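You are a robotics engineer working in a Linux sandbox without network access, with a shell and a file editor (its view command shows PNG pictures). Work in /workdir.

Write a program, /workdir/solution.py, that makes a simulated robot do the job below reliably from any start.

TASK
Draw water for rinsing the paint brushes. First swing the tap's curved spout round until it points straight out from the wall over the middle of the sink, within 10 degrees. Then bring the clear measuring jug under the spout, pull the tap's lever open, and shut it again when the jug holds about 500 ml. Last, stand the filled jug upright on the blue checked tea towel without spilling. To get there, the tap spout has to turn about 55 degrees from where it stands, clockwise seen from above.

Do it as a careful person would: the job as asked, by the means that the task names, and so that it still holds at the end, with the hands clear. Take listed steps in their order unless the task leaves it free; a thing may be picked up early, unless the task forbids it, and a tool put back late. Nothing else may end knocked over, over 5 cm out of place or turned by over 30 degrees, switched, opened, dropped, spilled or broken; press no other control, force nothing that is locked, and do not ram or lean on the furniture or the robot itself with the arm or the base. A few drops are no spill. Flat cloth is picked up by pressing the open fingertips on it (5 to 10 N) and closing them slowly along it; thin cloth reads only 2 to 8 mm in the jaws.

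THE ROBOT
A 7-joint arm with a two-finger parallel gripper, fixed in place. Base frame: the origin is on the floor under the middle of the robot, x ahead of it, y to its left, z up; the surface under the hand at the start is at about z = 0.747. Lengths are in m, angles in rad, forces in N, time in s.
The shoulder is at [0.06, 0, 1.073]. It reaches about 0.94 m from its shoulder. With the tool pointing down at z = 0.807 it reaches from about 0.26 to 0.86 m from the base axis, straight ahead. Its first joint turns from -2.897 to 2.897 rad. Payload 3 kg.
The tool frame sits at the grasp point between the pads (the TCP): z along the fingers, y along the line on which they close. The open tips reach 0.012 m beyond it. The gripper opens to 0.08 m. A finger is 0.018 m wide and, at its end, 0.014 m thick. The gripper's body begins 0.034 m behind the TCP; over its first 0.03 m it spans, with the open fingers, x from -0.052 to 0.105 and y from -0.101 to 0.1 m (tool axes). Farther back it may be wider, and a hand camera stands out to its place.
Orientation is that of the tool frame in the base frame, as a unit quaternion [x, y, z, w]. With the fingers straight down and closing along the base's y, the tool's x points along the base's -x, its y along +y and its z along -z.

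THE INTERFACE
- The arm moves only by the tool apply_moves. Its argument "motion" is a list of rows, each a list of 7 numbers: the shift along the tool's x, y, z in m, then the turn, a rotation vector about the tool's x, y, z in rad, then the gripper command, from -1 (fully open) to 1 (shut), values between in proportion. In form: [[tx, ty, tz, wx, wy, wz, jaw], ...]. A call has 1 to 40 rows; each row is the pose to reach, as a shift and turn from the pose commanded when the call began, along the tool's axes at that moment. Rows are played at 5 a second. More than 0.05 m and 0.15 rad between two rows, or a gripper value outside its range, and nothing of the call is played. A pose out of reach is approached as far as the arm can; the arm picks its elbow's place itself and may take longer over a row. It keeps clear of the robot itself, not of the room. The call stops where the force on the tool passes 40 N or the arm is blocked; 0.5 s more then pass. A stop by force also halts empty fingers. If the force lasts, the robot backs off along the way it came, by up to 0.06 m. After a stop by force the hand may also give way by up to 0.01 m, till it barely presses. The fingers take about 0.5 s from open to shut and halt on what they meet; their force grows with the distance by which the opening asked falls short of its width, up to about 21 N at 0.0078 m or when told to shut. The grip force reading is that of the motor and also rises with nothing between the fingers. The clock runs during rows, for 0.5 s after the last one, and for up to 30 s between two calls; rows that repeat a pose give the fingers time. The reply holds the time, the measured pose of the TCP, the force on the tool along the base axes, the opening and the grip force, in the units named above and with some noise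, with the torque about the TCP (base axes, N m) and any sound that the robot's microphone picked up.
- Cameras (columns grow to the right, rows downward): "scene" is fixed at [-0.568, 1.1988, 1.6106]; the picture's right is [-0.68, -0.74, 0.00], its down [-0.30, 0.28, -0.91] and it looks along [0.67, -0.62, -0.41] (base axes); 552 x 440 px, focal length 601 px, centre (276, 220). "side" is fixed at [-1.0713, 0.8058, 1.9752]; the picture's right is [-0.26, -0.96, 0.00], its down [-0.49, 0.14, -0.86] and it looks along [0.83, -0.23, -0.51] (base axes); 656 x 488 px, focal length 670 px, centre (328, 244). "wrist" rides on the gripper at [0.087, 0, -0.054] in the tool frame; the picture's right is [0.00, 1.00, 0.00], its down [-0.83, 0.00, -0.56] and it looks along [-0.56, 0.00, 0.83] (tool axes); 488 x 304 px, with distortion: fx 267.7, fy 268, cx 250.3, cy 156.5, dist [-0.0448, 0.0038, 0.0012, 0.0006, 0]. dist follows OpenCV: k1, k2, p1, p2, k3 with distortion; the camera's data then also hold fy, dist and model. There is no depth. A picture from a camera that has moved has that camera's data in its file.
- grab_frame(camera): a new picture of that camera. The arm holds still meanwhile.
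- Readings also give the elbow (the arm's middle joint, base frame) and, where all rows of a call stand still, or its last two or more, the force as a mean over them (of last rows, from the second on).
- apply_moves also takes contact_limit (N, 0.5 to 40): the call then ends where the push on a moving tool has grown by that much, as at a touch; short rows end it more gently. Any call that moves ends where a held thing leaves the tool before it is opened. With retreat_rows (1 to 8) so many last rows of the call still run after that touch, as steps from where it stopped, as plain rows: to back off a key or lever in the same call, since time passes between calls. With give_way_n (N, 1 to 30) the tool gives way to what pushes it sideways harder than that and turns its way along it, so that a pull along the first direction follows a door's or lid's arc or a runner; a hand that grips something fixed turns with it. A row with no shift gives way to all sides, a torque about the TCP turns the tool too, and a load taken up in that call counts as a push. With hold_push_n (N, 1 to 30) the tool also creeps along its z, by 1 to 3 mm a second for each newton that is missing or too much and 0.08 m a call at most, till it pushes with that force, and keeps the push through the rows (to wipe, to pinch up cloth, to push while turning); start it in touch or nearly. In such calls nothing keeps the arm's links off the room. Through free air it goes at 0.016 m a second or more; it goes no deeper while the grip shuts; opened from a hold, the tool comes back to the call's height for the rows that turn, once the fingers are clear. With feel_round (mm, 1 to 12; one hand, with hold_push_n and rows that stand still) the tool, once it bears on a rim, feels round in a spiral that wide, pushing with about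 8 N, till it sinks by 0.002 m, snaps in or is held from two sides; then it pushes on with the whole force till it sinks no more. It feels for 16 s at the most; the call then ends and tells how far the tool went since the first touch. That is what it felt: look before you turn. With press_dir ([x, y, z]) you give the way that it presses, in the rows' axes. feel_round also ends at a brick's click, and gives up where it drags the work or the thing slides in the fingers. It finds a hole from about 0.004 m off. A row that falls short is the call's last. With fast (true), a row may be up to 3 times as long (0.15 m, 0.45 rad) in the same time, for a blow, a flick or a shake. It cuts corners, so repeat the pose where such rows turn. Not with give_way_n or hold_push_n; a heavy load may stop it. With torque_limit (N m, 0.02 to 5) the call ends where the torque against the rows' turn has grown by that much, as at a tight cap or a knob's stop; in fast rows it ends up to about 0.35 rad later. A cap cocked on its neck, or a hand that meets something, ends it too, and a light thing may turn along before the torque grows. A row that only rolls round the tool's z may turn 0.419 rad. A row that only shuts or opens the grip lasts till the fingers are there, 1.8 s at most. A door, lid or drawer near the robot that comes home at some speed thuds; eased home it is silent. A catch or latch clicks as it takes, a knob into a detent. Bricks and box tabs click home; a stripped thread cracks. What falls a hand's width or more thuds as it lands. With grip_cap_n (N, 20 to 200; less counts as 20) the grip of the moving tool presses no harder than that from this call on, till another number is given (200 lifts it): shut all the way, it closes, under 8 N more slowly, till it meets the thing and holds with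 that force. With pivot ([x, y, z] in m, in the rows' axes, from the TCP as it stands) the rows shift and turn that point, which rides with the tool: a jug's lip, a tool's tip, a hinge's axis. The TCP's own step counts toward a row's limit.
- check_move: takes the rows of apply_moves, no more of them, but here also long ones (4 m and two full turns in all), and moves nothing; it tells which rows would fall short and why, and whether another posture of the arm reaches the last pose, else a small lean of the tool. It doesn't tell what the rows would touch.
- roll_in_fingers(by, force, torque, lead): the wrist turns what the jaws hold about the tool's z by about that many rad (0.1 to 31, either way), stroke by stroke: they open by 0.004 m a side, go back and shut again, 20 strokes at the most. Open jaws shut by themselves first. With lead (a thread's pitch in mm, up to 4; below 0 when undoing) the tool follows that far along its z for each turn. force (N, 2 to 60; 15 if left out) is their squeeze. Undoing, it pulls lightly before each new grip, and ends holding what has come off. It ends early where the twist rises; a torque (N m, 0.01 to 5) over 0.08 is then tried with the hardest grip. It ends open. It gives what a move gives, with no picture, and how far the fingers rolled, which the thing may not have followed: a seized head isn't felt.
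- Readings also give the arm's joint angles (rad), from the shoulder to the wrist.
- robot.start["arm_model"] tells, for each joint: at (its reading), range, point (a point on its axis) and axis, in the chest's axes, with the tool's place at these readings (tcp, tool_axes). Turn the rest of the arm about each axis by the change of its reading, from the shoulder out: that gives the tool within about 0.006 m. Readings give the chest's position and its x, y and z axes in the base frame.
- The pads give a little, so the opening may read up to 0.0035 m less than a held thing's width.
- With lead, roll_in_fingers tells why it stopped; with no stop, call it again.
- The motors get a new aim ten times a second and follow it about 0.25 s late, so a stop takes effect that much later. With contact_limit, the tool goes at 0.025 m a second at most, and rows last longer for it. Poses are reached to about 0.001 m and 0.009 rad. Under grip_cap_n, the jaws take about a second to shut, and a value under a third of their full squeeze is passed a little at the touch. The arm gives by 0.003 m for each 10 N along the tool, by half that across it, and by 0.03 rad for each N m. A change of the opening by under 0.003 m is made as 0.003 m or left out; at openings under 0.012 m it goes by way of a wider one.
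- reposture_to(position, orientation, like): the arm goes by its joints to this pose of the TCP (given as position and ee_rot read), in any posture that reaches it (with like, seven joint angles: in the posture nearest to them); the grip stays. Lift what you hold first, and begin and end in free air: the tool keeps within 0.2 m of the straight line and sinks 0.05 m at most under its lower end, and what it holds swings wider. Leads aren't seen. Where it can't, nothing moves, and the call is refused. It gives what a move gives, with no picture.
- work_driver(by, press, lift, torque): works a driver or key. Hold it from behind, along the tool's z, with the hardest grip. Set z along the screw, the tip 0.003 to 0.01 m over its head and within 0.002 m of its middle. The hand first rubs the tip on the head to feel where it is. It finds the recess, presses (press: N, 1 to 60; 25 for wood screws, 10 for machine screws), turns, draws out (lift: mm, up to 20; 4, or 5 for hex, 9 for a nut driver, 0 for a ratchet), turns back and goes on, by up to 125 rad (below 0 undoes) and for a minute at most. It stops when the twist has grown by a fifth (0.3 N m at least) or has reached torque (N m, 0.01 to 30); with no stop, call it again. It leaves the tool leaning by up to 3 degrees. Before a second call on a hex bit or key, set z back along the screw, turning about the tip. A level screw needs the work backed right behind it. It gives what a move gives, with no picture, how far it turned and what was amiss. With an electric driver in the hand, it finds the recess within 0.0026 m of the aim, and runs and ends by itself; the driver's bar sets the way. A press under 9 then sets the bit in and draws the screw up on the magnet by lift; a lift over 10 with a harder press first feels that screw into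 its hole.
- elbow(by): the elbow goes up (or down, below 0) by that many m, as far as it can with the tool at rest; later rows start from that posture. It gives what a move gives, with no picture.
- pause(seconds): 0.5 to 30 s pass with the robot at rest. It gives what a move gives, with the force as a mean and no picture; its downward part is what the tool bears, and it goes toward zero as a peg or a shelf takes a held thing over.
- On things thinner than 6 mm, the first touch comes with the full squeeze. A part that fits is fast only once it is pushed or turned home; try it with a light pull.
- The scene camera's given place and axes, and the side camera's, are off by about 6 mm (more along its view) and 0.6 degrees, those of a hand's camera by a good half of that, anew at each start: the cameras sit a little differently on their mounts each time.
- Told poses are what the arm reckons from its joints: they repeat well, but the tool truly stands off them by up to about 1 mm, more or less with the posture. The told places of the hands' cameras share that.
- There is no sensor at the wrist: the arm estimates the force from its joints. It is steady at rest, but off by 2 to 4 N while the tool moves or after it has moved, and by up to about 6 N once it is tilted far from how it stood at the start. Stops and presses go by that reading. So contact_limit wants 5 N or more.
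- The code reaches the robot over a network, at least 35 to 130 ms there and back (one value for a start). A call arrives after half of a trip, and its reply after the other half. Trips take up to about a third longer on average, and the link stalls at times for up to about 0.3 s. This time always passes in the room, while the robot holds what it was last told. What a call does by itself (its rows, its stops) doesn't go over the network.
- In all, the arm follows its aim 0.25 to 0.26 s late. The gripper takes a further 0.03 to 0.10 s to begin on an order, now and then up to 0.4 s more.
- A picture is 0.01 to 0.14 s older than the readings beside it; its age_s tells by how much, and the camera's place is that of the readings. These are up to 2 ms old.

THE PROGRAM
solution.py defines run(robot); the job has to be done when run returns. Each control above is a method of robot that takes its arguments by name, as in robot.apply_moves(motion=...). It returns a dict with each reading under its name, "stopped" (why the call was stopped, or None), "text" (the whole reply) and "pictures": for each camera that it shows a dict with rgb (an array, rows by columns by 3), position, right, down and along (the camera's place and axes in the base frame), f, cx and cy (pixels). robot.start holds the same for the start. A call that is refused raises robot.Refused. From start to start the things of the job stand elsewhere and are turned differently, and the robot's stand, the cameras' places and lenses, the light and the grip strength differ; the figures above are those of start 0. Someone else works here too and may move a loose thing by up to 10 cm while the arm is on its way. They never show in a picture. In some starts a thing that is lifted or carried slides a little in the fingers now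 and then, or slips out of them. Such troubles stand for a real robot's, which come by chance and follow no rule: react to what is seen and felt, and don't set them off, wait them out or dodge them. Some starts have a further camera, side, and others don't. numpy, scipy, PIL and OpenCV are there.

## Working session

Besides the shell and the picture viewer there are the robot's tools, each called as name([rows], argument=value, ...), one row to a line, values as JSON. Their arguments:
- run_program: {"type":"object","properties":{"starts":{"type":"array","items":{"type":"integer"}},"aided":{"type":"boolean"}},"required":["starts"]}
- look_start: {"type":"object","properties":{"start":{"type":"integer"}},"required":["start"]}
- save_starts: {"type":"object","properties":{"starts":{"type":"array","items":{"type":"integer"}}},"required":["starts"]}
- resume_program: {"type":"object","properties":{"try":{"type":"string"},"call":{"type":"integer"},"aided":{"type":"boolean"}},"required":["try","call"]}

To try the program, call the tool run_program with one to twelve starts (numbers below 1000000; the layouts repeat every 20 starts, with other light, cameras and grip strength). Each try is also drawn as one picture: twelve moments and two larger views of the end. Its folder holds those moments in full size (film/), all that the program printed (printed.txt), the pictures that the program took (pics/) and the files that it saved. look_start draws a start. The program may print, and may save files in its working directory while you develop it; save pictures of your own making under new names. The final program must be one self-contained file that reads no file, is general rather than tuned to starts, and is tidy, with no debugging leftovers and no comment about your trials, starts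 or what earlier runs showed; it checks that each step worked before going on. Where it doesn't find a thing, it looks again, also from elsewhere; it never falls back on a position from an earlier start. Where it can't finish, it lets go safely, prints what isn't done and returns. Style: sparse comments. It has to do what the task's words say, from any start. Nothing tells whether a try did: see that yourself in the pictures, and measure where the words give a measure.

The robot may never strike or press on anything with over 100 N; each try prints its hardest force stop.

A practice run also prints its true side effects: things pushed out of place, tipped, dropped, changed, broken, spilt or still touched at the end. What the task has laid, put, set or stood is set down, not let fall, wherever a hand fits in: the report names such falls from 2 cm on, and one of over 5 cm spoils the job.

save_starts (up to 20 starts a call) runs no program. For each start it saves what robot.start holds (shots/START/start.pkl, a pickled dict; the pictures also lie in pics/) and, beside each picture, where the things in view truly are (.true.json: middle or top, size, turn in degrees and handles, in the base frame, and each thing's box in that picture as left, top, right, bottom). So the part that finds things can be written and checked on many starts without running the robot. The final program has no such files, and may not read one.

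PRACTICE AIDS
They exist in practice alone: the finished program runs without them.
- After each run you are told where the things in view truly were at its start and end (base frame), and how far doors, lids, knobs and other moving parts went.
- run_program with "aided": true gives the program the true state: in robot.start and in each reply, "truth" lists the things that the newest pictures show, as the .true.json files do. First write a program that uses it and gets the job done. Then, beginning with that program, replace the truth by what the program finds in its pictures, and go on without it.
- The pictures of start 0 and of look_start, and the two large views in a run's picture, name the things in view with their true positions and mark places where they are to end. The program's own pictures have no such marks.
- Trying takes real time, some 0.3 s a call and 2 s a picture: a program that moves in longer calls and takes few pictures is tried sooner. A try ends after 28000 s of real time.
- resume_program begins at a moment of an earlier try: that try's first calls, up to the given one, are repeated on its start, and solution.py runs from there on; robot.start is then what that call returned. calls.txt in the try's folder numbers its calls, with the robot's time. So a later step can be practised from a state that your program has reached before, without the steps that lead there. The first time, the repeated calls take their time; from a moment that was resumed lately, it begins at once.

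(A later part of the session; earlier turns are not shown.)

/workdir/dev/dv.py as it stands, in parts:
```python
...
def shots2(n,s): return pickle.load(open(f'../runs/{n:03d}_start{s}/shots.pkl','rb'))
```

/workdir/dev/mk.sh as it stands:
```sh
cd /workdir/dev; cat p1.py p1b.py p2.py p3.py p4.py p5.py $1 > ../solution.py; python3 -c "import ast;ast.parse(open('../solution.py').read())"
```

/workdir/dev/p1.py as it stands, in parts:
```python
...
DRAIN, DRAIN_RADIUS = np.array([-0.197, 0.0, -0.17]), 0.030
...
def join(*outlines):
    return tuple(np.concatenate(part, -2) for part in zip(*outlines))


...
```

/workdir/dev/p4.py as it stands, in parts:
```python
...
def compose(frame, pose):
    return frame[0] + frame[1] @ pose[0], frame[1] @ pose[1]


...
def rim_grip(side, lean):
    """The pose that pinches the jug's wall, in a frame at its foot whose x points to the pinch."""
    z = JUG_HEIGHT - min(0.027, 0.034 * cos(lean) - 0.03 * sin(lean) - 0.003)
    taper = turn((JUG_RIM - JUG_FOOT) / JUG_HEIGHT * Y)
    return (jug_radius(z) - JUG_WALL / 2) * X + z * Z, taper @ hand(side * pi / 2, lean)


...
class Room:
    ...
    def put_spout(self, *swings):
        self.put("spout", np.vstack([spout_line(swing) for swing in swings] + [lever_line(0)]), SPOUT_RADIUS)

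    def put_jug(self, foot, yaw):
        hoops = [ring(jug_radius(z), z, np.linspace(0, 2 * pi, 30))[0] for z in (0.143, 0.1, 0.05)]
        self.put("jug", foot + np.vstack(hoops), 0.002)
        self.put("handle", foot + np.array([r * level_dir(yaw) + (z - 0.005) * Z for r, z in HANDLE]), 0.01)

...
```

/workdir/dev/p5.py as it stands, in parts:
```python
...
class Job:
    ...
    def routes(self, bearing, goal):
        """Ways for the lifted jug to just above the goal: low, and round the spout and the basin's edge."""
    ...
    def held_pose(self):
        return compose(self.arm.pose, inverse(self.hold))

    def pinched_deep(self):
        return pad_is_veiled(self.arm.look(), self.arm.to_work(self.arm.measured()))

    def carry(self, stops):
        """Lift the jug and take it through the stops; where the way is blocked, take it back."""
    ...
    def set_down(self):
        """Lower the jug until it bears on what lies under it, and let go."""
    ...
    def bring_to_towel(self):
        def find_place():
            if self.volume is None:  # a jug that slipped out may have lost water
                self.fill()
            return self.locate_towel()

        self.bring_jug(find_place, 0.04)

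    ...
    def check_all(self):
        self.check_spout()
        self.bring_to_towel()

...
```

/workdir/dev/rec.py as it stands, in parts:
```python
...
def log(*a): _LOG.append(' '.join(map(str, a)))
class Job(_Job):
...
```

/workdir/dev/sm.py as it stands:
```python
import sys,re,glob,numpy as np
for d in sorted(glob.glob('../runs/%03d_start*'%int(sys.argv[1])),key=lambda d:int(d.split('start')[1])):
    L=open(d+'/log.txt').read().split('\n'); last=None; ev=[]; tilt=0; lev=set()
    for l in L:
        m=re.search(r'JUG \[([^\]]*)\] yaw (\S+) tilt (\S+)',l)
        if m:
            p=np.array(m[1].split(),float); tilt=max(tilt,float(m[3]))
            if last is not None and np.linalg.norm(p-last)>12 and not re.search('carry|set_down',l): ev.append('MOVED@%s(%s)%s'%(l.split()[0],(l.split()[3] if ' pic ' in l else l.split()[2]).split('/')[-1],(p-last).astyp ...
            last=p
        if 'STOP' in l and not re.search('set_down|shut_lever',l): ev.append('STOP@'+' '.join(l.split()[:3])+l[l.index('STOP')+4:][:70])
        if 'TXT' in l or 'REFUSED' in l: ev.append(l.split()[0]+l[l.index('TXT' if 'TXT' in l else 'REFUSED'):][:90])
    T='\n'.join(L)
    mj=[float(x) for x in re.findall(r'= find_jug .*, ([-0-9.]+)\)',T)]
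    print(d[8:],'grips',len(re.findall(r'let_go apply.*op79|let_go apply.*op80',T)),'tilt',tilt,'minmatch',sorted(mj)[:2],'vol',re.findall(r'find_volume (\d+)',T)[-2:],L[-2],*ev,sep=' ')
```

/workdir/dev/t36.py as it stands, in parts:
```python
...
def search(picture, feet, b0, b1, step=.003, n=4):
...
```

```bash
cd /workdir/dev; python3 sm.py 32; cat > cs.py <<'E'
import glob,re,sys
for f in sorted(glob.glob('../runs/%03d_*/log.txt'%int(sys.argv[1]))):
    out=''
    for l in open(f):
        m=re.match(r'#\d+ [\d.]+ carry apply p\[\s*(-?\d+)\s+(-?\d+)\s+(-?\d+)\].*JUG \[\s*(-?\d+)\s+(-?\d+)\s+(-?\d+)\] yaw -?\d+ tilt (\d+)',l)
        if m: out+=' %d%s'%(int(m[3])-int(m[6]), '/%s'%m[7] if int(m[7])>2 else '')
        elif 'pad_is_veiled' in l: out+='+' if 'True' in l else '-'
        elif 'SHALLOW' in l: out+=' {%s}'%' '.join(l.split()[1:])
        elif 'let_go' in l and not out.endswith('|'):
            t=re.search(r'tilt (\d+)',l); out+=' t%s|'%(t[1] if t else '?')
    print(f[12:-8],out)
E
python3 cs.py 32
```

```text
032_start42 grips 4 tilt 0 minmatch [0.36, 0.4] vol ['500', '502'] FRAME ERR [-1.8 -0.4  0.1] -0.0 MOVED@#51(settled_volume)[-38 -80   0]
032_start46 grips 2 tilt 1.0 minmatch [0.33, 0.33] vol ['505', '507'] FRAME ERR [-1.6  0.3  1.8] 0.37
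032_start47 grips 2 tilt 1.0 minmatch [0.33, 0.33] vol ['492', '480'] FRAME ERR [-0.9  1.4  1.8] 0.02
032_start48 grips 5 tilt 1.0 minmatch [0.26, 0.26] vol ['500', '502'] FRAME ERR [-1.2  1.2  1. ] 0.12 MOVED@#67(settled_volume)[17 54  0]
032_start50 grips 4 tilt 1.0 minmatch [0.28, 0.31] vol ['500', '500'] FRAME ERR [0.3 0.4 1.1] 0.23 MOVED@#69(settled_volume)[-39  70   0]
032_start119 grips 4 tilt 4.0 minmatch [0.36, 0.4] vol ['490', '492'] FRAME ERR [-2.7  1.2  1.1] -0.14 MOVED@#28(let_go)[-22  92   0]
start119  {20.0 3} t0| {0.0 0}+ 119+ 119+ 119+ 119+ 119+ 119+ t0| {26.0 1}- 156/4- t0| {0.0 0}+ 120+ 119+ 118+ 119+ 119+ t0|
start42  {26.0 2}- 146- 147- 146 146 146 147 t0| {0.0 0}+ 119+ 118+ t0| {20.0 2}- 139- 140- t0| {0.0 0}+ 119+ 118+ 118+ 118+ 119+ t0|
start46  {20.0 3}- 139- 139- 139- 138 139 t0| {0.0 0}+ 120+ 119+ 119+ 119+ 118+ t0|
start47  {26.0 2}- 145- 145- 145 145 153 t0| {0.0 0}+ 120+ 119+ 118+ 119+ 119+ t0|
start48  {12.9 3} {0.0 0}+ 135+ 135+ t0| {26.0 2}- 143- 143- 144 143 143 t0| {0.0 0}+ 120+ 119+ t0| {20.0 1}- 141- t0| {0.0 0}+ 121+ 120+ 121+ 119+ 119+ t0|
start50  {18.7 1} {0.0 0}+ 126+ 126+ t0| {26.0 3}- 144- 144- 144- 145 144 t0| {0.0 0}+ 119+ 119+ t0| {26.0 3}- 144- 144- 144- 144 144 t0|
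```

```bash
cd /workdir/dev; python3 - <<'E'
from dv import *
p=shots2(32,119)[-1]
open('inj6.py','w').write('''
def _run(robot):
    job = Job(robot); A = job.arm
    A.origin, A.basis, A.mount = np.array(%r), np.array(%r), (np.array(%r), np.array(%r))
    A.jaw = 0; job.swing = 0.01; job.room.put_spout(0.01); job.volume = 500
    job.hold = rim_grip(-1, 0); job.foot = job.held_pose[0]; job.yaw = radians(56); job.room.put_jug(job.foot, job.yaw)
    print(job.held_pose)
    job.carry([compose(s, job.hold) for s in job.routes(pi, np.array([-.35, .548, .004]))[0]])
    job.set_down(); job.bring_to_towel(); job.check_all(); print('done', job.volume)
''' % (p['origin'].tolist(),p['basis'].tolist(),p['mount'][0].tolist(),p['mount'][1].tolist()))
E
sh mk.sh "rec.py inj6.py"
```

```text
(no output)
```

resume_program(try="022_start119", call=115, aided=true)

```text
start 119: the program ran to its end; ended at 203 s after 25 calls; force stops 0; side effects: none; picture: runs/033_start119/film.png
truly, at the start (base frame, m): tap spout middle [0.67, 0.438, 1.182], turned to 55.0 degrees (shut 0.0, open 60.0); measuring jug middle [0.372, 0.743, 0.982], turned 126.0 degrees; tea towel middle [0.021, 0.655, 0.913], its own corners [[0.22, 0.692, 0.911], [0.215, 0.694, 0.913], [0.211, 0.689, 0.914], [0.208, 0.686, 0.916]], 26% lying open
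truly, at the end (base frame, m): tap spout middle [0.602, 0.459, 1.182], turned to 0.9 degrees (shut 0.0, open 60.0); measuring jug middle [0.006, 0.657, 0.986], turned 150.0 degrees; tea towel middle [0.021, 0.655, 0.913], its own corners [[0.22, 0.692, 0.911], [0.215, 0.694, 0.913], [0.211, 0.689, 0.914], [0.208, 0.686, 0.916]], 26% lying open; spray bottle trigger middle [0.194, 0.878, 1.135], turned to -0.0 degrees (shut 0.0, open 20.0); spray bottle middle [0.168, 0.904, 1.045], turned 135.0 degrees
truly, parts that move: tap spout turns from 0 (shut) to 60 (open) degrees: 55 at the start, 0.9 to 55 on the way, 0.9 at the end; tap lever turns from 0 (shut) to 40 (open) degrees: -0 at the start, -0 to -0 on the way, -0 at the end; spray bottle trigger turns from 0 (shut) to 20 (open) degrees: -0 at the start, -0 to -0 on the way, -0 at the end
(array([-0.1965506 , -0.00509071, -0.17078286]), array([[-0.99999623, -0.00110976,  0.00251232],
       [ 0.00110597, -0.99999825, -0.00150957],
       [ 0.002514  , -0.00150679,  0.9999957 ]]))
done 500
```

```bash
cd /workdir/dev; python3 cs.py 33; head -24 ../runs/033_start119/log.txt | cut -c1-60,120-230
```

```text
start119 + 119+ 118+ 118+ 118+ 118+ t0|
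#1   pic 0 carry/pinched_deep JUG [-203   -8 -170] yaw 56 ti
      = pad_is_veiled True
#2 174.2 carry apply p[-254   -4   -8] F[ 0  0 -8] op3.0 q0.owel [-350  548]
#3   pic 1 carry/pinched_deep JUG [-204   -7 -127] yaw 56 ti
      = pad_is_veiled True
#4 175.8 carry apply p[-297   70   17] F[-1 -1 -8] op3.0 q0.owel [-350  548]
#5   pic 2 carry/pinched_deep JUG [-247   68 -100] yaw 56 ti
      = pad_is_veiled True
#6 178.1 carry apply p[-310   90  163] F[ 0 -1 -8] op3.0 q0.owel [-350  548]
#7   pic 3 carry/pinched_deep JUG [-259   87   45] yaw 56 ti
      = pad_is_veiled True
#8 180.6 carry apply p[-315  251  162] F[ 2 -1 -9] op3.0 q0. 548]
#9   pic 4 carry/pinched_deep JUG [-264  249   44] yaw 56 ti
      = pad_is_veiled True
#10 184.0 carry apply p[-389  506  166] F[ 0 -1 -7] op3.0 q00  548]
#11   pic 5 carry/pinched_deep JUG [-355  545   48] yaw 105 
      = pad_is_veiled True
#12 187.8 set_down apply p[-389  505  121] F[ 2 -1 -6] op3.0 by as much as was asked; the commanded po JUG [-355  543    4] yaw 105 tilt 0 spout 0.9 towel [-350  548]
#13 189.3 let_go apply p[-389  506  121] F[-1 -2 -2] op44.4 350  548]
#14 190.7 let_go apply p[-389  506  176] F[ 1 -2 -3] op44.4 350  548]
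#15 191.7 let_go apply p[-389  506  176] F[ 1 -1 -1] op79.9 350  548]
#16 194.0 go_and_shoot repos p[-344  255  364] F[ 1 -1 -1] o
#17   pic 6 bring_to_towel/bring_jug/locate_towel/view/go_an [-350  548]
      = find_towel (array([-341.9,  552.9,    4. ]), 0.075)
```

```bash
cd /workdir/dev; python3 - <<'E'
s=open('inj6.py').read()
a=s.index('    print(job.held_pose)'); b=s.index('    job.set_down()')
open('inj7.py','w').write(s[:a]+"    job.foot = DRAIN.copy(); job.room.put_jug(job.foot, job.yaw); print('deep', job.pinched_deep())\n"+s[b:])
E
sh mk.sh "rec.py inj7.py"
```

```text
(no output)
```

resume_program(try="022_start119", call=116, aided=true)

```text
start 119: the program ran to its end; ended at 449 s after 179 calls; force stops 1, the hardest at 40 N; side effects: none; picture: runs/034_start119/film.png
truly, at the start (base frame, m): tap spout middle [0.67, 0.438, 1.182], turned to 55.0 degrees (shut 0.0, open 60.0); measuring jug middle [0.372, 0.743, 0.982], turned 126.0 degrees; tea towel middle [0.021, 0.655, 0.913], its own corners [[0.22, 0.692, 0.911], [0.215, 0.694, 0.913], [0.211, 0.689, 0.914], [0.208, 0.686, 0.916]], 26% lying open
truly, at the end (base frame, m): tap spout middle [0.601, 0.46, 1.182], turned to 0.2 degrees (shut 0.0, open 60.0); measuring jug middle [0.036, 0.657, 0.986], turned -8.0 degrees; tea towel middle [0.021, 0.655, 0.913], its own corners [[0.22, 0.692, 0.911], [0.215, 0.694, 0.913], [0.211, 0.689, 0.914], [0.208, 0.686, 0.916]], 26% lying open; spray bottle trigger middle [0.194, 0.878, 1.135], turned to -0.0 degrees (shut 0.0, open 20.0); spray bottle middle [0.168, 0.904, 1.045], turned 135.0 degrees
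truly, parts that move: tap spout turns from 0 (shut) to 60 (open) degrees: 55 at the start, 0.2 to 55 on the way, 0.2 at the end; tap lever turns from 0 (shut) to 40 (open) degrees: -0 at the start, -0 to -0 on the way, -0 at the end; spray bottle trigger turns from 0 (shut) to 20 (open) degrees: -0 at the start, -0 to -0 on the way, -0 at the end
deep False
done 500.0
```

```bash
cd /workdir/dev; python3 cs.py 34; head -12 ../runs/034_start119/log.txt | sed 's/STOP.*JUG/STOP JUG/' | cut -c1-130
```

```text
start119 - t0|+ 120+ 119+ 248 248 t0|+ 127/4+ 127/3+ t0|+ 122+ 188 188 t0|+ 162 162 t0|+ 119+ 118+ t0|+ 119+ 118+ 118+ 119+ 118+ t0|
#1   pic 0 pinched_deep JUG [-208   -7 -177] yaw 56 tilt 6 spout 0.9 lever -0.0 towel [-350  548]
      = pad_is_veiled False
#2 175.4 set_down apply p[-253   -5   -6] F[-1 -1 -4] op3.0 q0.0 STOP JUG [-209   -7 -177] yaw 56 tilt 7 spout 0.9 lever -0.0 towe
#3 176.9 set_down apply p[-254   -5  -10] F[-2 -1 -4] op3.0 q0.0 STOP JUG [-206   -7 -175] yaw 56 tilt 5 spout 0.9 lever -0.0 towe
#4 178.6 set_down apply p[-254   -5  -14] F[ 0  0 -5] op2.6 q0.0 STOP JUG [-203   -8 -172] yaw 56 tilt 2 spout 0.9 lever -0.0 towe
#5 180.2 let_go apply p[-253   -5  -15] F[0 0 0] op44.4 q0.0 JUG [-204   -7 -170] yaw 56 tilt 0 spout 0.9 lever -0.0 towel [-350  
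#6 181.6 let_go apply p[-254   -5   40] F[ 0 -2 -1] op44.4 q0.0 JUG [-204   -7 -170] yaw 56 tilt 0 spout 0.9 lever -0.0 towel [-35
#7 182.6 let_go apply p[-254   -5   41] F[-1 -1 -1] op79.9 q0.0 JUG [-204   -7 -170] yaw 56 tilt 0 spout 0.9 lever -0.0 towel [-35
#8 184.1 go_and_shoot repos p[-374   -6   41] F[1 0 0] op79.9 q0.0
#9 186.9 go_and_shoot repos p[-345  255  364] F[ 1 -1 -3] op79.9 q0.0
#10   pic 1 bring_to_towel/bring_jug/locate_towel/view/go_and_shoot JUG [-204   -7 -170] yaw 56 tilt 0 spout 0.9 towel [-350  548]
      = find_towel (array([-341.9,  553. ,    4. ]), 0.075)
```

```bash
cd /workdir/dev; grep -v "^      = f\|go_and_shoot\| pic " ../runs/034_start119/log.txt | sed 's/STOP stopped in row \([0-9]*\): \(.\{34\}\).*JUG/STOP\1 \2 JUG/; s/ spout [-0-9.]*//; s/ lever [-0-9.]*//; s/ towel \[[^]]*\]//' | grep -v "veiled True" | sed -n 9,110p | cut -c1-170
```

```text
#15 195.1 take_jug repos p[-257   -5   14] F[ 0  0 -2] op79.9 q0.0
#17 196.3 take_jug apply p[-258   -4    2] F[ 0 -3  0] op50.0 q0.0
#18 199.1 take_jug apply p[-257   -4  -53] F[0 0 1] op50.0 q0.0
#19 201.0 take_jug apply p[-257   -4  -53] F[0 0 1] op3.0 q0.0
#21 202.3 carry apply p[-258   -4   -8] F[ 0 -1 -8] op3.0 q0.0 JUG [-208   -7 -128] yaw 56 tilt 1
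#23 204.1 carry apply p[-297   70   18] F[ 1  0 -7] op3.0 q0.1 JUG [-247   67 -101] yaw 56 tilt 0
#25 205.3 carry apply p[-302   78   78] F[-1 -1 -2] op0.0 q0.1 STOP4 the held thing left the tool; the  JUG [-335   62 -170] yaw 73 tilt 0
#26 206.4 carry apply p[-302   78   78] F[ 0 -1 -1] op0.0 q0.1 JUG [-335   62 -170] yaw 73 tilt 0
#27 207.8 let_go apply p[-302   79  133] F[ 0  0 -3] op0.0 q0.1 JUG [-335   62 -170] yaw 73 tilt 0
#28 209.0 let_go apply p[-302   79  133] F[ 0  1 -3] op79.9 q0.1 JUG [-335   62 -170] yaw 73 tilt 0
#29 210.4 settled_volume repos p[-422   78  132] F[ 0 -1  0] op79.9 q0.0
#30 212.3 settled_volume repos p[-272  -75   21] F[-2 -1 -2] op79.9 q-0.1
#31 214.0 settled_volume pause p[-272  -75   21] F[-2  0 -2] op79.9 q-0.1
#37 221.2 swing_spout repos p[-200   -3  384] F[ 0 -1 -1] op79.9 q-0.0
#38 224.6 swing_spout apply p[-155   -2  330] F[-1  0 -1] op79.9 q0.0
#39 226.1 swing_spout apply p[-156   -1  330] F[-1  0  0] op22.9 q0.0
#40 230.3 swing_spout apply p[ -91 -128  330] F[-7 -1 -2] op27.8 q-0.2
#41 232.3 swing_spout apply p[ -90 -128  330] F[-3 -1 -1] op79.9 q-0.2
#42 233.6 swing_spout apply p[-132 -156  391] F[ 1  1 -1] op79.9 q-0.2
#47 243.9 take_jug repos p[-320    8    9] F[0 0 0] op79.9 q-0.0
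#49 245.7 take_jug apply p[-322    7    2] F[ 1 -3  0] op50.0 q-0.0
#50 248.4 take_jug apply p[-322    8  -53] F[ 0 -1  0] op50.0 q-0.0
#51 250.4 take_jug apply p[-322    8  -52] F[-1 -3  0] op4.4 q0.0
#53 251.9 carry apply p[-322    8   -8] F[ 1 -3 -8] op4.8 q-0.0 JUG [-327   60 -135] yaw 67 tilt 4
#55 258.1 carry apply p[-254    0   -7] F[ 0 -1 -8] op4.8 q-0.1 JUG [-204   -6 -134] yaw -33 tilt 3
#57 261.8 set_down apply p[-254    0  -49] F[ 0 -2 -5] op4.8 q-0.1 STOP15 the force on the tool changed by a JUG [-204   -6 -173] yaw -33 tilt 2
#58 263.3 let_go apply p[-254    0  -49] F[ 0 -1 -1] op44.8 q-0.1 JUG [-206   -6 -170] yaw -32 tilt 0
#59 264.7 let_go apply p[-253    0    6] F[ 0  0 -3] op44.8 q-0.1 JUG [-206   -6 -170] yaw -32 tilt 0
#60 265.7 let_go apply p[-253    0    6] F[ 0  0 -3] op79.5 q-0.1 JUG [-206   -6 -170] yaw -32 tilt 0
#65 273.1 swing_spout repos p[-134 -147  383] F[ 0 -1 -1] op79.5 q-0.0
#66 276.4 swing_spout apply p[ -96 -123  329] F[-1  0 -1] op79.5 q-0.0
#67 278.0 swing_spout apply p[ -96 -124  329] F[-4 -2  0] op28.1 q0.0
#68 282.2 swing_spout apply p[-156    0  329] F[ 0 -4 -2] op22.9 q0.2
#69 283.8 swing_spout apply p[-156    0  330] F[-1 -1 -1] op79.9 q0.2
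#70 285.1 swing_spout apply p[-208    0  391] F[ 0 -1 -1] op79.9 q0.1
#73 288.0 settled_volume repos p[-442    0  459] F[ 1  0 -3] op79.9 q0.0
#74 290.6 settled_volume repos p[-272  -76   21] F[ 1 -1  1] op79.9 q-0.0
#75 292.2 settled_volume pause p[-272  -76   21] F[ 1 -1  1] op79.9 q-0.0
#77 298.2 settled_volume pause p[-272  -76   21] F[ 1 -1  1] op79.9 q-0.0
#85 310.0 take_jug repos p[-325  -14   61] F[ 0 -2  2] op79.9 q-0.0
#86 311.2 take_jug repos p[-255  -15   12] F[-1  0 -2] op79.9 q-0.0
#88 312.5 take_jug apply p[-260  -11    2] F[ 0 -1 -1] op50.0 q-0.0
#89 315.3 take_jug apply p[-259  -12  -52] F[ 1 -1  0] op50.0 q-0.0
#90 317.2 take_jug apply p[-259  -12  -52] F[1 2 0] op3.3 q-0.0
#92 318.5 carry apply p[-260  -12   -8] F[ 0  0 -7] op3.3 q0.0 JUG [-210   -8 -130] yaw -34 tilt 1
#94 320.3 carry apply p[-293   65   18] F[ 1 -2 -2] op6.7 q0.1 STOP5 the force on the tool passed its l JUG [-313   78 -170] yaw -40 tilt 0
#95 321.5 carry apply p[-293   65   18] F[ 1 -2 -2] op0.0 q0.1 JUG [-313   78 -170] yaw -40 tilt 0
#96 322.8 let_go apply p[-294   65   72] F[ 0 -2 -2] op0.0 q0.1 JUG [-313   78 -170] yaw -40 tilt 0
#97 324.0 let_go apply p[-294   65   72] F[ 0 -2 -2] op79.9 q0.1 JUG [-313   78 -170] yaw -40 tilt 0
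#98 325.4 settled_volume repos p[-413   65   72] F[ 1 -1  0] op79.9 q0.0
#99 327.1 settled_volume repos p[-272  -75   22] F[ 0  0 -1] op79.9 q-0.1
#100 328.6 settled_volume pause p[-272  -75   22] F[-1  0 -1] op79.9 q-0.1
#104 333.6 take_jug repos p[-461   75  143] F[ 1 -2 -1] op79.9 q0.0
#105 338.3 take_jug repos p[-330   24   11] F[-1  1 -1] op79.9 q-0.0
#107 340.0 take_jug apply p[-332   25    3] F[ 1 -1  2] op50.0 q-0.0
#108 342.8 take_jug apply p[-332   24  -53] F[ 1 -1  1] op50.0 q-0.0
#109 344.8 take_jug apply p[-332   25  -52] F[2 1 0] op3.0 q-0.0
#111 346.3 carry apply p[-332   25   -8] F[ 0 -3 -3] op0.0 q-0.0 STOP3 the held thing left the tool; the  JUG [-316   69 -170] yaw -35 tilt 0
#112 346.9 carry apply p[-332   25   -8] F[ 0 -3 -3] op0.0 q-0.0 STOP1 the held thing left the tool; the  JUG [-316   69 -170] yaw -35 tilt 0
#113 348.3 let_go apply p[-333   25   47] F[ 1 -1 -2] op0.0 q-0.0 JUG [-316   69 -170] yaw -35 tilt 0
#114 349.4 let_go apply p[-333   25   47] F[ 1 -1 -2] op79.9 q-0.0 JUG [-316   69 -170] yaw -35 tilt 0
#117 355.6 take_jug repos p[-393   73  193] F[ 1 -1 -2] op79.9 q0.0
#118 360.2 take_jug repos p[-334   16   11] F[ 0  0 -1] op79.9 q-0.1
#120 361.9 take_jug apply p[-336   16    2] F[-3  1  0] op50.0 q-0.1
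#121 364.6 take_jug apply p[-336   15  -53] F[ 0 -1 -1] op50.0 q-0.1
#122 366.6 take_jug apply p[-336   15  -53] F[-1 -1 -1] op3.0 q-0.1
#124 367.8 carry apply p[-336   15   -8] F[ -1  -1 -10] op3.0 q-0.1 JUG [-317   65 -127] yaw -36 tilt 1
#126 372.1 carry apply p[-254    0   -7] F[ 1 -2 -7] op3.0 q-0.1 JUG [-201    1 -125] yaw -101 tilt 0
#128 375.9 set_down apply p[-254   -1  -53] F[-1  0 -4] op3.0 q-0.1 STOP16 the force on the tool changed by a JUG [-202    0 -170] yaw -101 tilt 0
#129 377.5 let_go apply p[-254   -1  -53] F[-1 -2  0] op45.1 q-0.1 JUG [-201    0 -170] yaw -101 tilt 0
#130 378.9 let_go apply p[-255    0    2] F[ 1 -1 -1] op45.1 q-0.1 JUG [-201    0 -170] yaw -101 tilt 0
#131 379.8 let_go apply p[-254    0    2] F[ 1 -1 -1] op79.9 q-0.1 JUG [-201    0 -170] yaw -101 tilt 0
#137 387.4 settled_volume repos p[-442   -1  459] F[ 1  0 -1] op79.9 q0.0
#138 390.1 settled_volume repos p[-272  -76   21] F[-2 -1  1] op79.9 q-0.0
#139 391.6 settled_volume pause p[-272  -76   22] F[-2 -1  1] op79.9 q-0.0
#141 397.6 settled_volume pause p[-272  -76   22] F[-2 -1  1] op79.9 q-0.0
#149 410.0 take_jug repos p[-327   -2   64] F[ 0  0 -1] op79.9 q0.0
#150 411.9 take_jug repos p[-256   -3   14] F[0 1 0] op79.9 q0.0
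#152 413.7 take_jug apply p[-258   -2    2] F[0 0 1] op50.0 q0.0
#153 416.4 take_jug apply p[-257   -2  -53] F[-1 -1  1] op50.0 q0.0
#154 418.2 take_jug apply p[-258   -2  -52] F[1 0 2] op3.0 q0.0
#156 419.4 carry apply p[-257   -2   -8] F[-1  0 -8] op3.0 q0.0 JUG [-205    0 -127] yaw -101 tilt 1
#158 421.1 carry apply p[-298   70   18] F[ 1 -1 -9] op3.0 q0.1 JUG [-245   72 -100] yaw -101 tilt 0
#160 423.3 carry apply p[-310   90  163] F[ 0 -1 -8] op3.0 q0.1 JUG [-258   91   45] yaw -101 tilt 0
#162 425.8 carry apply p[-314  250  163] F[ 1 -1 -6] op3.0 q0.3 JUG [-262  251   44] yaw -101 tilt 0
#164 429.2 carry apply p[-380  510  167] F[ 1 -2 -7] op3.0 q0.6 JUG [-347  553   49] yaw -53 tilt 0
#166 433.0 set_down apply p[-381  510  122] F[ 1  0 -5] op3.0 q0.6 STOP16 the force on the tool changed by a JUG [-349  553    3] yaw -53 tilt 0
#167 434.8 let_go apply p[-381  510  121] F[ 1 -2 -1] op45.5 q0.6 JUG [-349  553    3] yaw -53 tilt 0
#168 436.2 let_go apply p[-380  510  177] F[ 1 -1 -1] op45.5 q0.6 JUG [-349  553    3] yaw -53 tilt 0
#169 437.1 let_go apply p[-380  510  177] F[ 0 -1 -1] op79.9 q0.6 JUG [-349  553    3] yaw -53 tilt 0
FRAME ERR [-2.7  1.2  1.1] -0.14
```

```bash
cd /workdir; cat > solution.py <<'E'
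def run(robot):
    r = robot.apply_moves(motion=[[0, 0, 0, 0, 0, 0, 1]] * 8)
    v = [robot.pause(seconds=0.5)['grip_force'] for _ in range(5)]
    print('GRIP', r['opening'], r['grip_force'], sum(v) / 5)
E
```

```text
(no output)
```

run_program(starts=[119,33,39,42,47,100], aided=true)

```text
start 119: the program ran to its end; ended at 8 s after 6 calls; force stops 0; side effects: none; picture: runs/035_start119/film.png
truly, at the start (base frame, m): tap spout middle [0.67, 0.438, 1.182], turned to 55.0 degrees (shut 0.0, open 60.0); measuring jug middle [0.372, 0.743, 0.982], turned 126.0 degrees; tea towel middle [0.021, 0.655, 0.913], its own corners [[0.22, 0.692, 0.911], [0.215, 0.694, 0.913], [0.211, 0.689, 0.914], [0.208, 0.686, 0.916]], 26% lying open
truly, at the end (base frame, m): tap spout middle [0.67, 0.438, 1.182], turned to 55.0 degrees (shut 0.0, open 60.0); measuring jug middle [0.372, 0.743, 0.982], turned 126.0 degrees; tea towel middle [0.021, 0.655, 0.913], its own corners [[0.22, 0.692, 0.911], [0.215, 0.694, 0.913], [0.211, 0.689, 0.914], [0.208, 0.686, 0.916]], 26% lying open
truly, parts that move: tap spout turns from 0 (shut) to 60 (open) degrees: 55 at the start, 55 to 55 on the way, 55 at the end
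GRIP 0.0 21.1 21.06

start 33: the program ran to its end; ended at 8 s after 6 calls; force stops 0; side effects: none; picture: runs/035_start33/film.png
truly, at the start (base frame, m): tap spout middle [0.67, 0.438, 1.182], turned to 55.0 degrees (shut 0.0, open 60.0); measuring jug middle [0.363, 0.752, 0.982], turned 121.0 degrees; tea towel middle [0.021, 0.655, 0.913], its own corners [[0.22, 0.692, 0.911], [0.215, 0.694, 0.913], [0.211, 0.689, 0.914], [0.208, 0.686, 0.916]], 26% lying open
truly, at the end (base frame, m): tap spout middle [0.67, 0.438, 1.182], turned to 55.0 degrees (shut 0.0, open 60.0); measuring jug middle [0.363, 0.752, 0.982], turned 121.0 degrees; tea towel middle [0.021, 0.655, 0.913], its own corners [[0.22, 0.692, 0.911], [0.215, 0.694, 0.913], [0.211, 0.689, 0.914], [0.208, 0.686, 0.916]], 26% lying open
truly, parts that move: tap spout turns from 0 (shut) to 60 (open) degrees: 55 at the start, 55 to 55 on the way, 55 at the end
GRIP 0.0 19.5 19.72

start 39: the program ran to its end; ended at 8 s after 6 calls; force stops 0; side effects: none; picture: runs/035_start39/film.png
truly, at the start (base frame, m): tap spout middle [0.67, 0.438, 1.182], turned to 55.0 degrees (shut 0.0, open 60.0); measuring jug middle [0.372, 0.743, 0.982], turned 126.0 degrees; tea towel middle [0.021, 0.655, 0.913], its own corners [[0.22, 0.692, 0.911], [0.215, 0.694, 0.913], [0.211, 0.689, 0.914], [0.208, 0.686, 0.916]], 26% lying open; spray bottle trigger middle [0.194, 0.878, 1.135], turned to -0.0 degrees (shut 0.0, open 20.0)
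truly, at the end (base frame, m): tap spout middle [0.67, 0.438, 1.182], turned to 55.0 degrees (shut 0.0, open 60.0); measuring jug middle [0.372, 0.743, 0.982], turned 126.0 degrees; tea towel middle [0.021, 0.655, 0.913], its own corners [[0.22, 0.692, 0.911], [0.215, 0.694, 0.913], [0.211, 0.689, 0.914], [0.208, 0.686, 0.916]], 26% lying open; spray bottle trigger middle [0.194, 0.878, 1.135], turned to -0.0 degrees (shut 0.0, open 20.0)
truly, parts that move: tap spout turns from 0 (shut) to 60 (open) degrees: 55 at the start, 55 to 55 on the way, 55 at the end; spray bottle trigger turns from 0 (shut) to 20 (open) degrees: -0 at the start, -0 to -0 on the way, -0 at the end
GRIP 0.0 21.7 21.82

start 42: the program ran to its end; ended at 8 s after 6 calls; force stops 0; side effects: none; picture: runs/035_start42/film.png
truly, at the start (base frame, m): tap spout middle [0.67, 0.438, 1.182], turned to 55.0 degrees (shut 0.0, open 60.0); measuring jug middle [0.315, 0.687, 0.982], turned -167.0 degrees; tea towel middle [0.021, 0.655, 0.913], its own corners [[0.22, 0.692, 0.911], [0.215, 0.694, 0.913], [0.211, 0.689, 0.914], [0.208, 0.686, 0.916]], 26% lying open
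truly, at the end (base frame, m): tap spout middle [0.67, 0.438, 1.182], turned to 55.0 degrees (shut 0.0, open 60.0); measuring jug middle [0.315, 0.687, 0.982], turned -167.0 degrees; tea towel middle [0.021, 0.655, 0.913], its own corners [[0.22, 0.692, 0.911], [0.215, 0.694, 0.913], [0.211, 0.689, 0.914], [0.208, 0.686, 0.916]], 26% lying open
truly, parts that move: tap spout turns from 0 (shut) to 60 (open) degrees: 55 at the start, 55 to 55 on the way, 55 at the end
GRIP 0.0 22.8 23.119999999999997

start 47: the program ran to its end; ended at 8 s after 6 calls; force stops 0; side effects: none; picture: runs/035_start47/film.png
truly, at the start (base frame, m): tap spout middle [0.733, -0.214, 1.182], turned to 55.0 degrees (shut 0.0, open 60.0); measuring jug middle [0.505, 0.232, 0.982], turned 107.0 degrees; tea towel middle [0.428, 0.398, 0.913], its own corners [[0.595, 0.284, 0.911], [0.593, 0.289, 0.913], [0.586, 0.288, 0.914], [0.582, 0.288, 0.916]], 26% lying open
truly, at the end (base frame, m): tap spout middle [0.733, -0.214, 1.182], turned to 55.0 degrees (shut 0.0, open 60.0); measuring jug middle [0.505, 0.232, 0.982], turned 107.0 degrees; tea towel middle [0.428, 0.398, 0.913], its own corners [[0.595, 0.284, 0.911], [0.593, 0.289, 0.913], [0.586, 0.288, 0.914], [0.582, 0.288, 0.916]], 26% lying open
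truly, parts that move: tap spout turns from 0 (shut) to 60 (open) degrees: 55 at the start, 55 to 55 on the way, 55 at the end
GRIP 0.0 22.2 21.839999999999996

start 100: the program ran to its end; ended at 8 s after 6 calls; force stops 0; side effects: none; picture: runs/035_start100/film.png
truly, at the start (base frame, m): tap spout middle [0.67, 0.438, 1.182], turned to 55.0 degrees (shut 0.0, open 60.0); measuring jug middle [0.344, 0.711, 0.982], turned 119.0 degrees; tea towel middle [0.021, 0.655, 0.913], its own corners [[0.22, 0.692, 0.911], [0.215, 0.694, 0.913], [0.211, 0.689, 0.914], [0.208, 0.686, 0.916]], 26% lying open
truly, at the end (base frame, m): tap spout middle [0.67, 0.438, 1.182], turned to 55.0 degrees (shut 0.0, open 60.0); measuring jug middle [0.344, 0.711, 0.982], turned 119.0 degrees; tea towel middle [0.021, 0.655, 0.913], its own corners [[0.22, 0.692, 0.911], [0.215, 0.694, 0.913], [0.211, 0.689, 0.914], [0.208, 0.686, 0.916]], 26% lying open
truly, parts that move: tap spout turns from 0 (shut) to 60 (open) degrees: 55 at the start, 55 to 55 on the way, 55 at the end
GRIP 0.0 30.1 30.28
```

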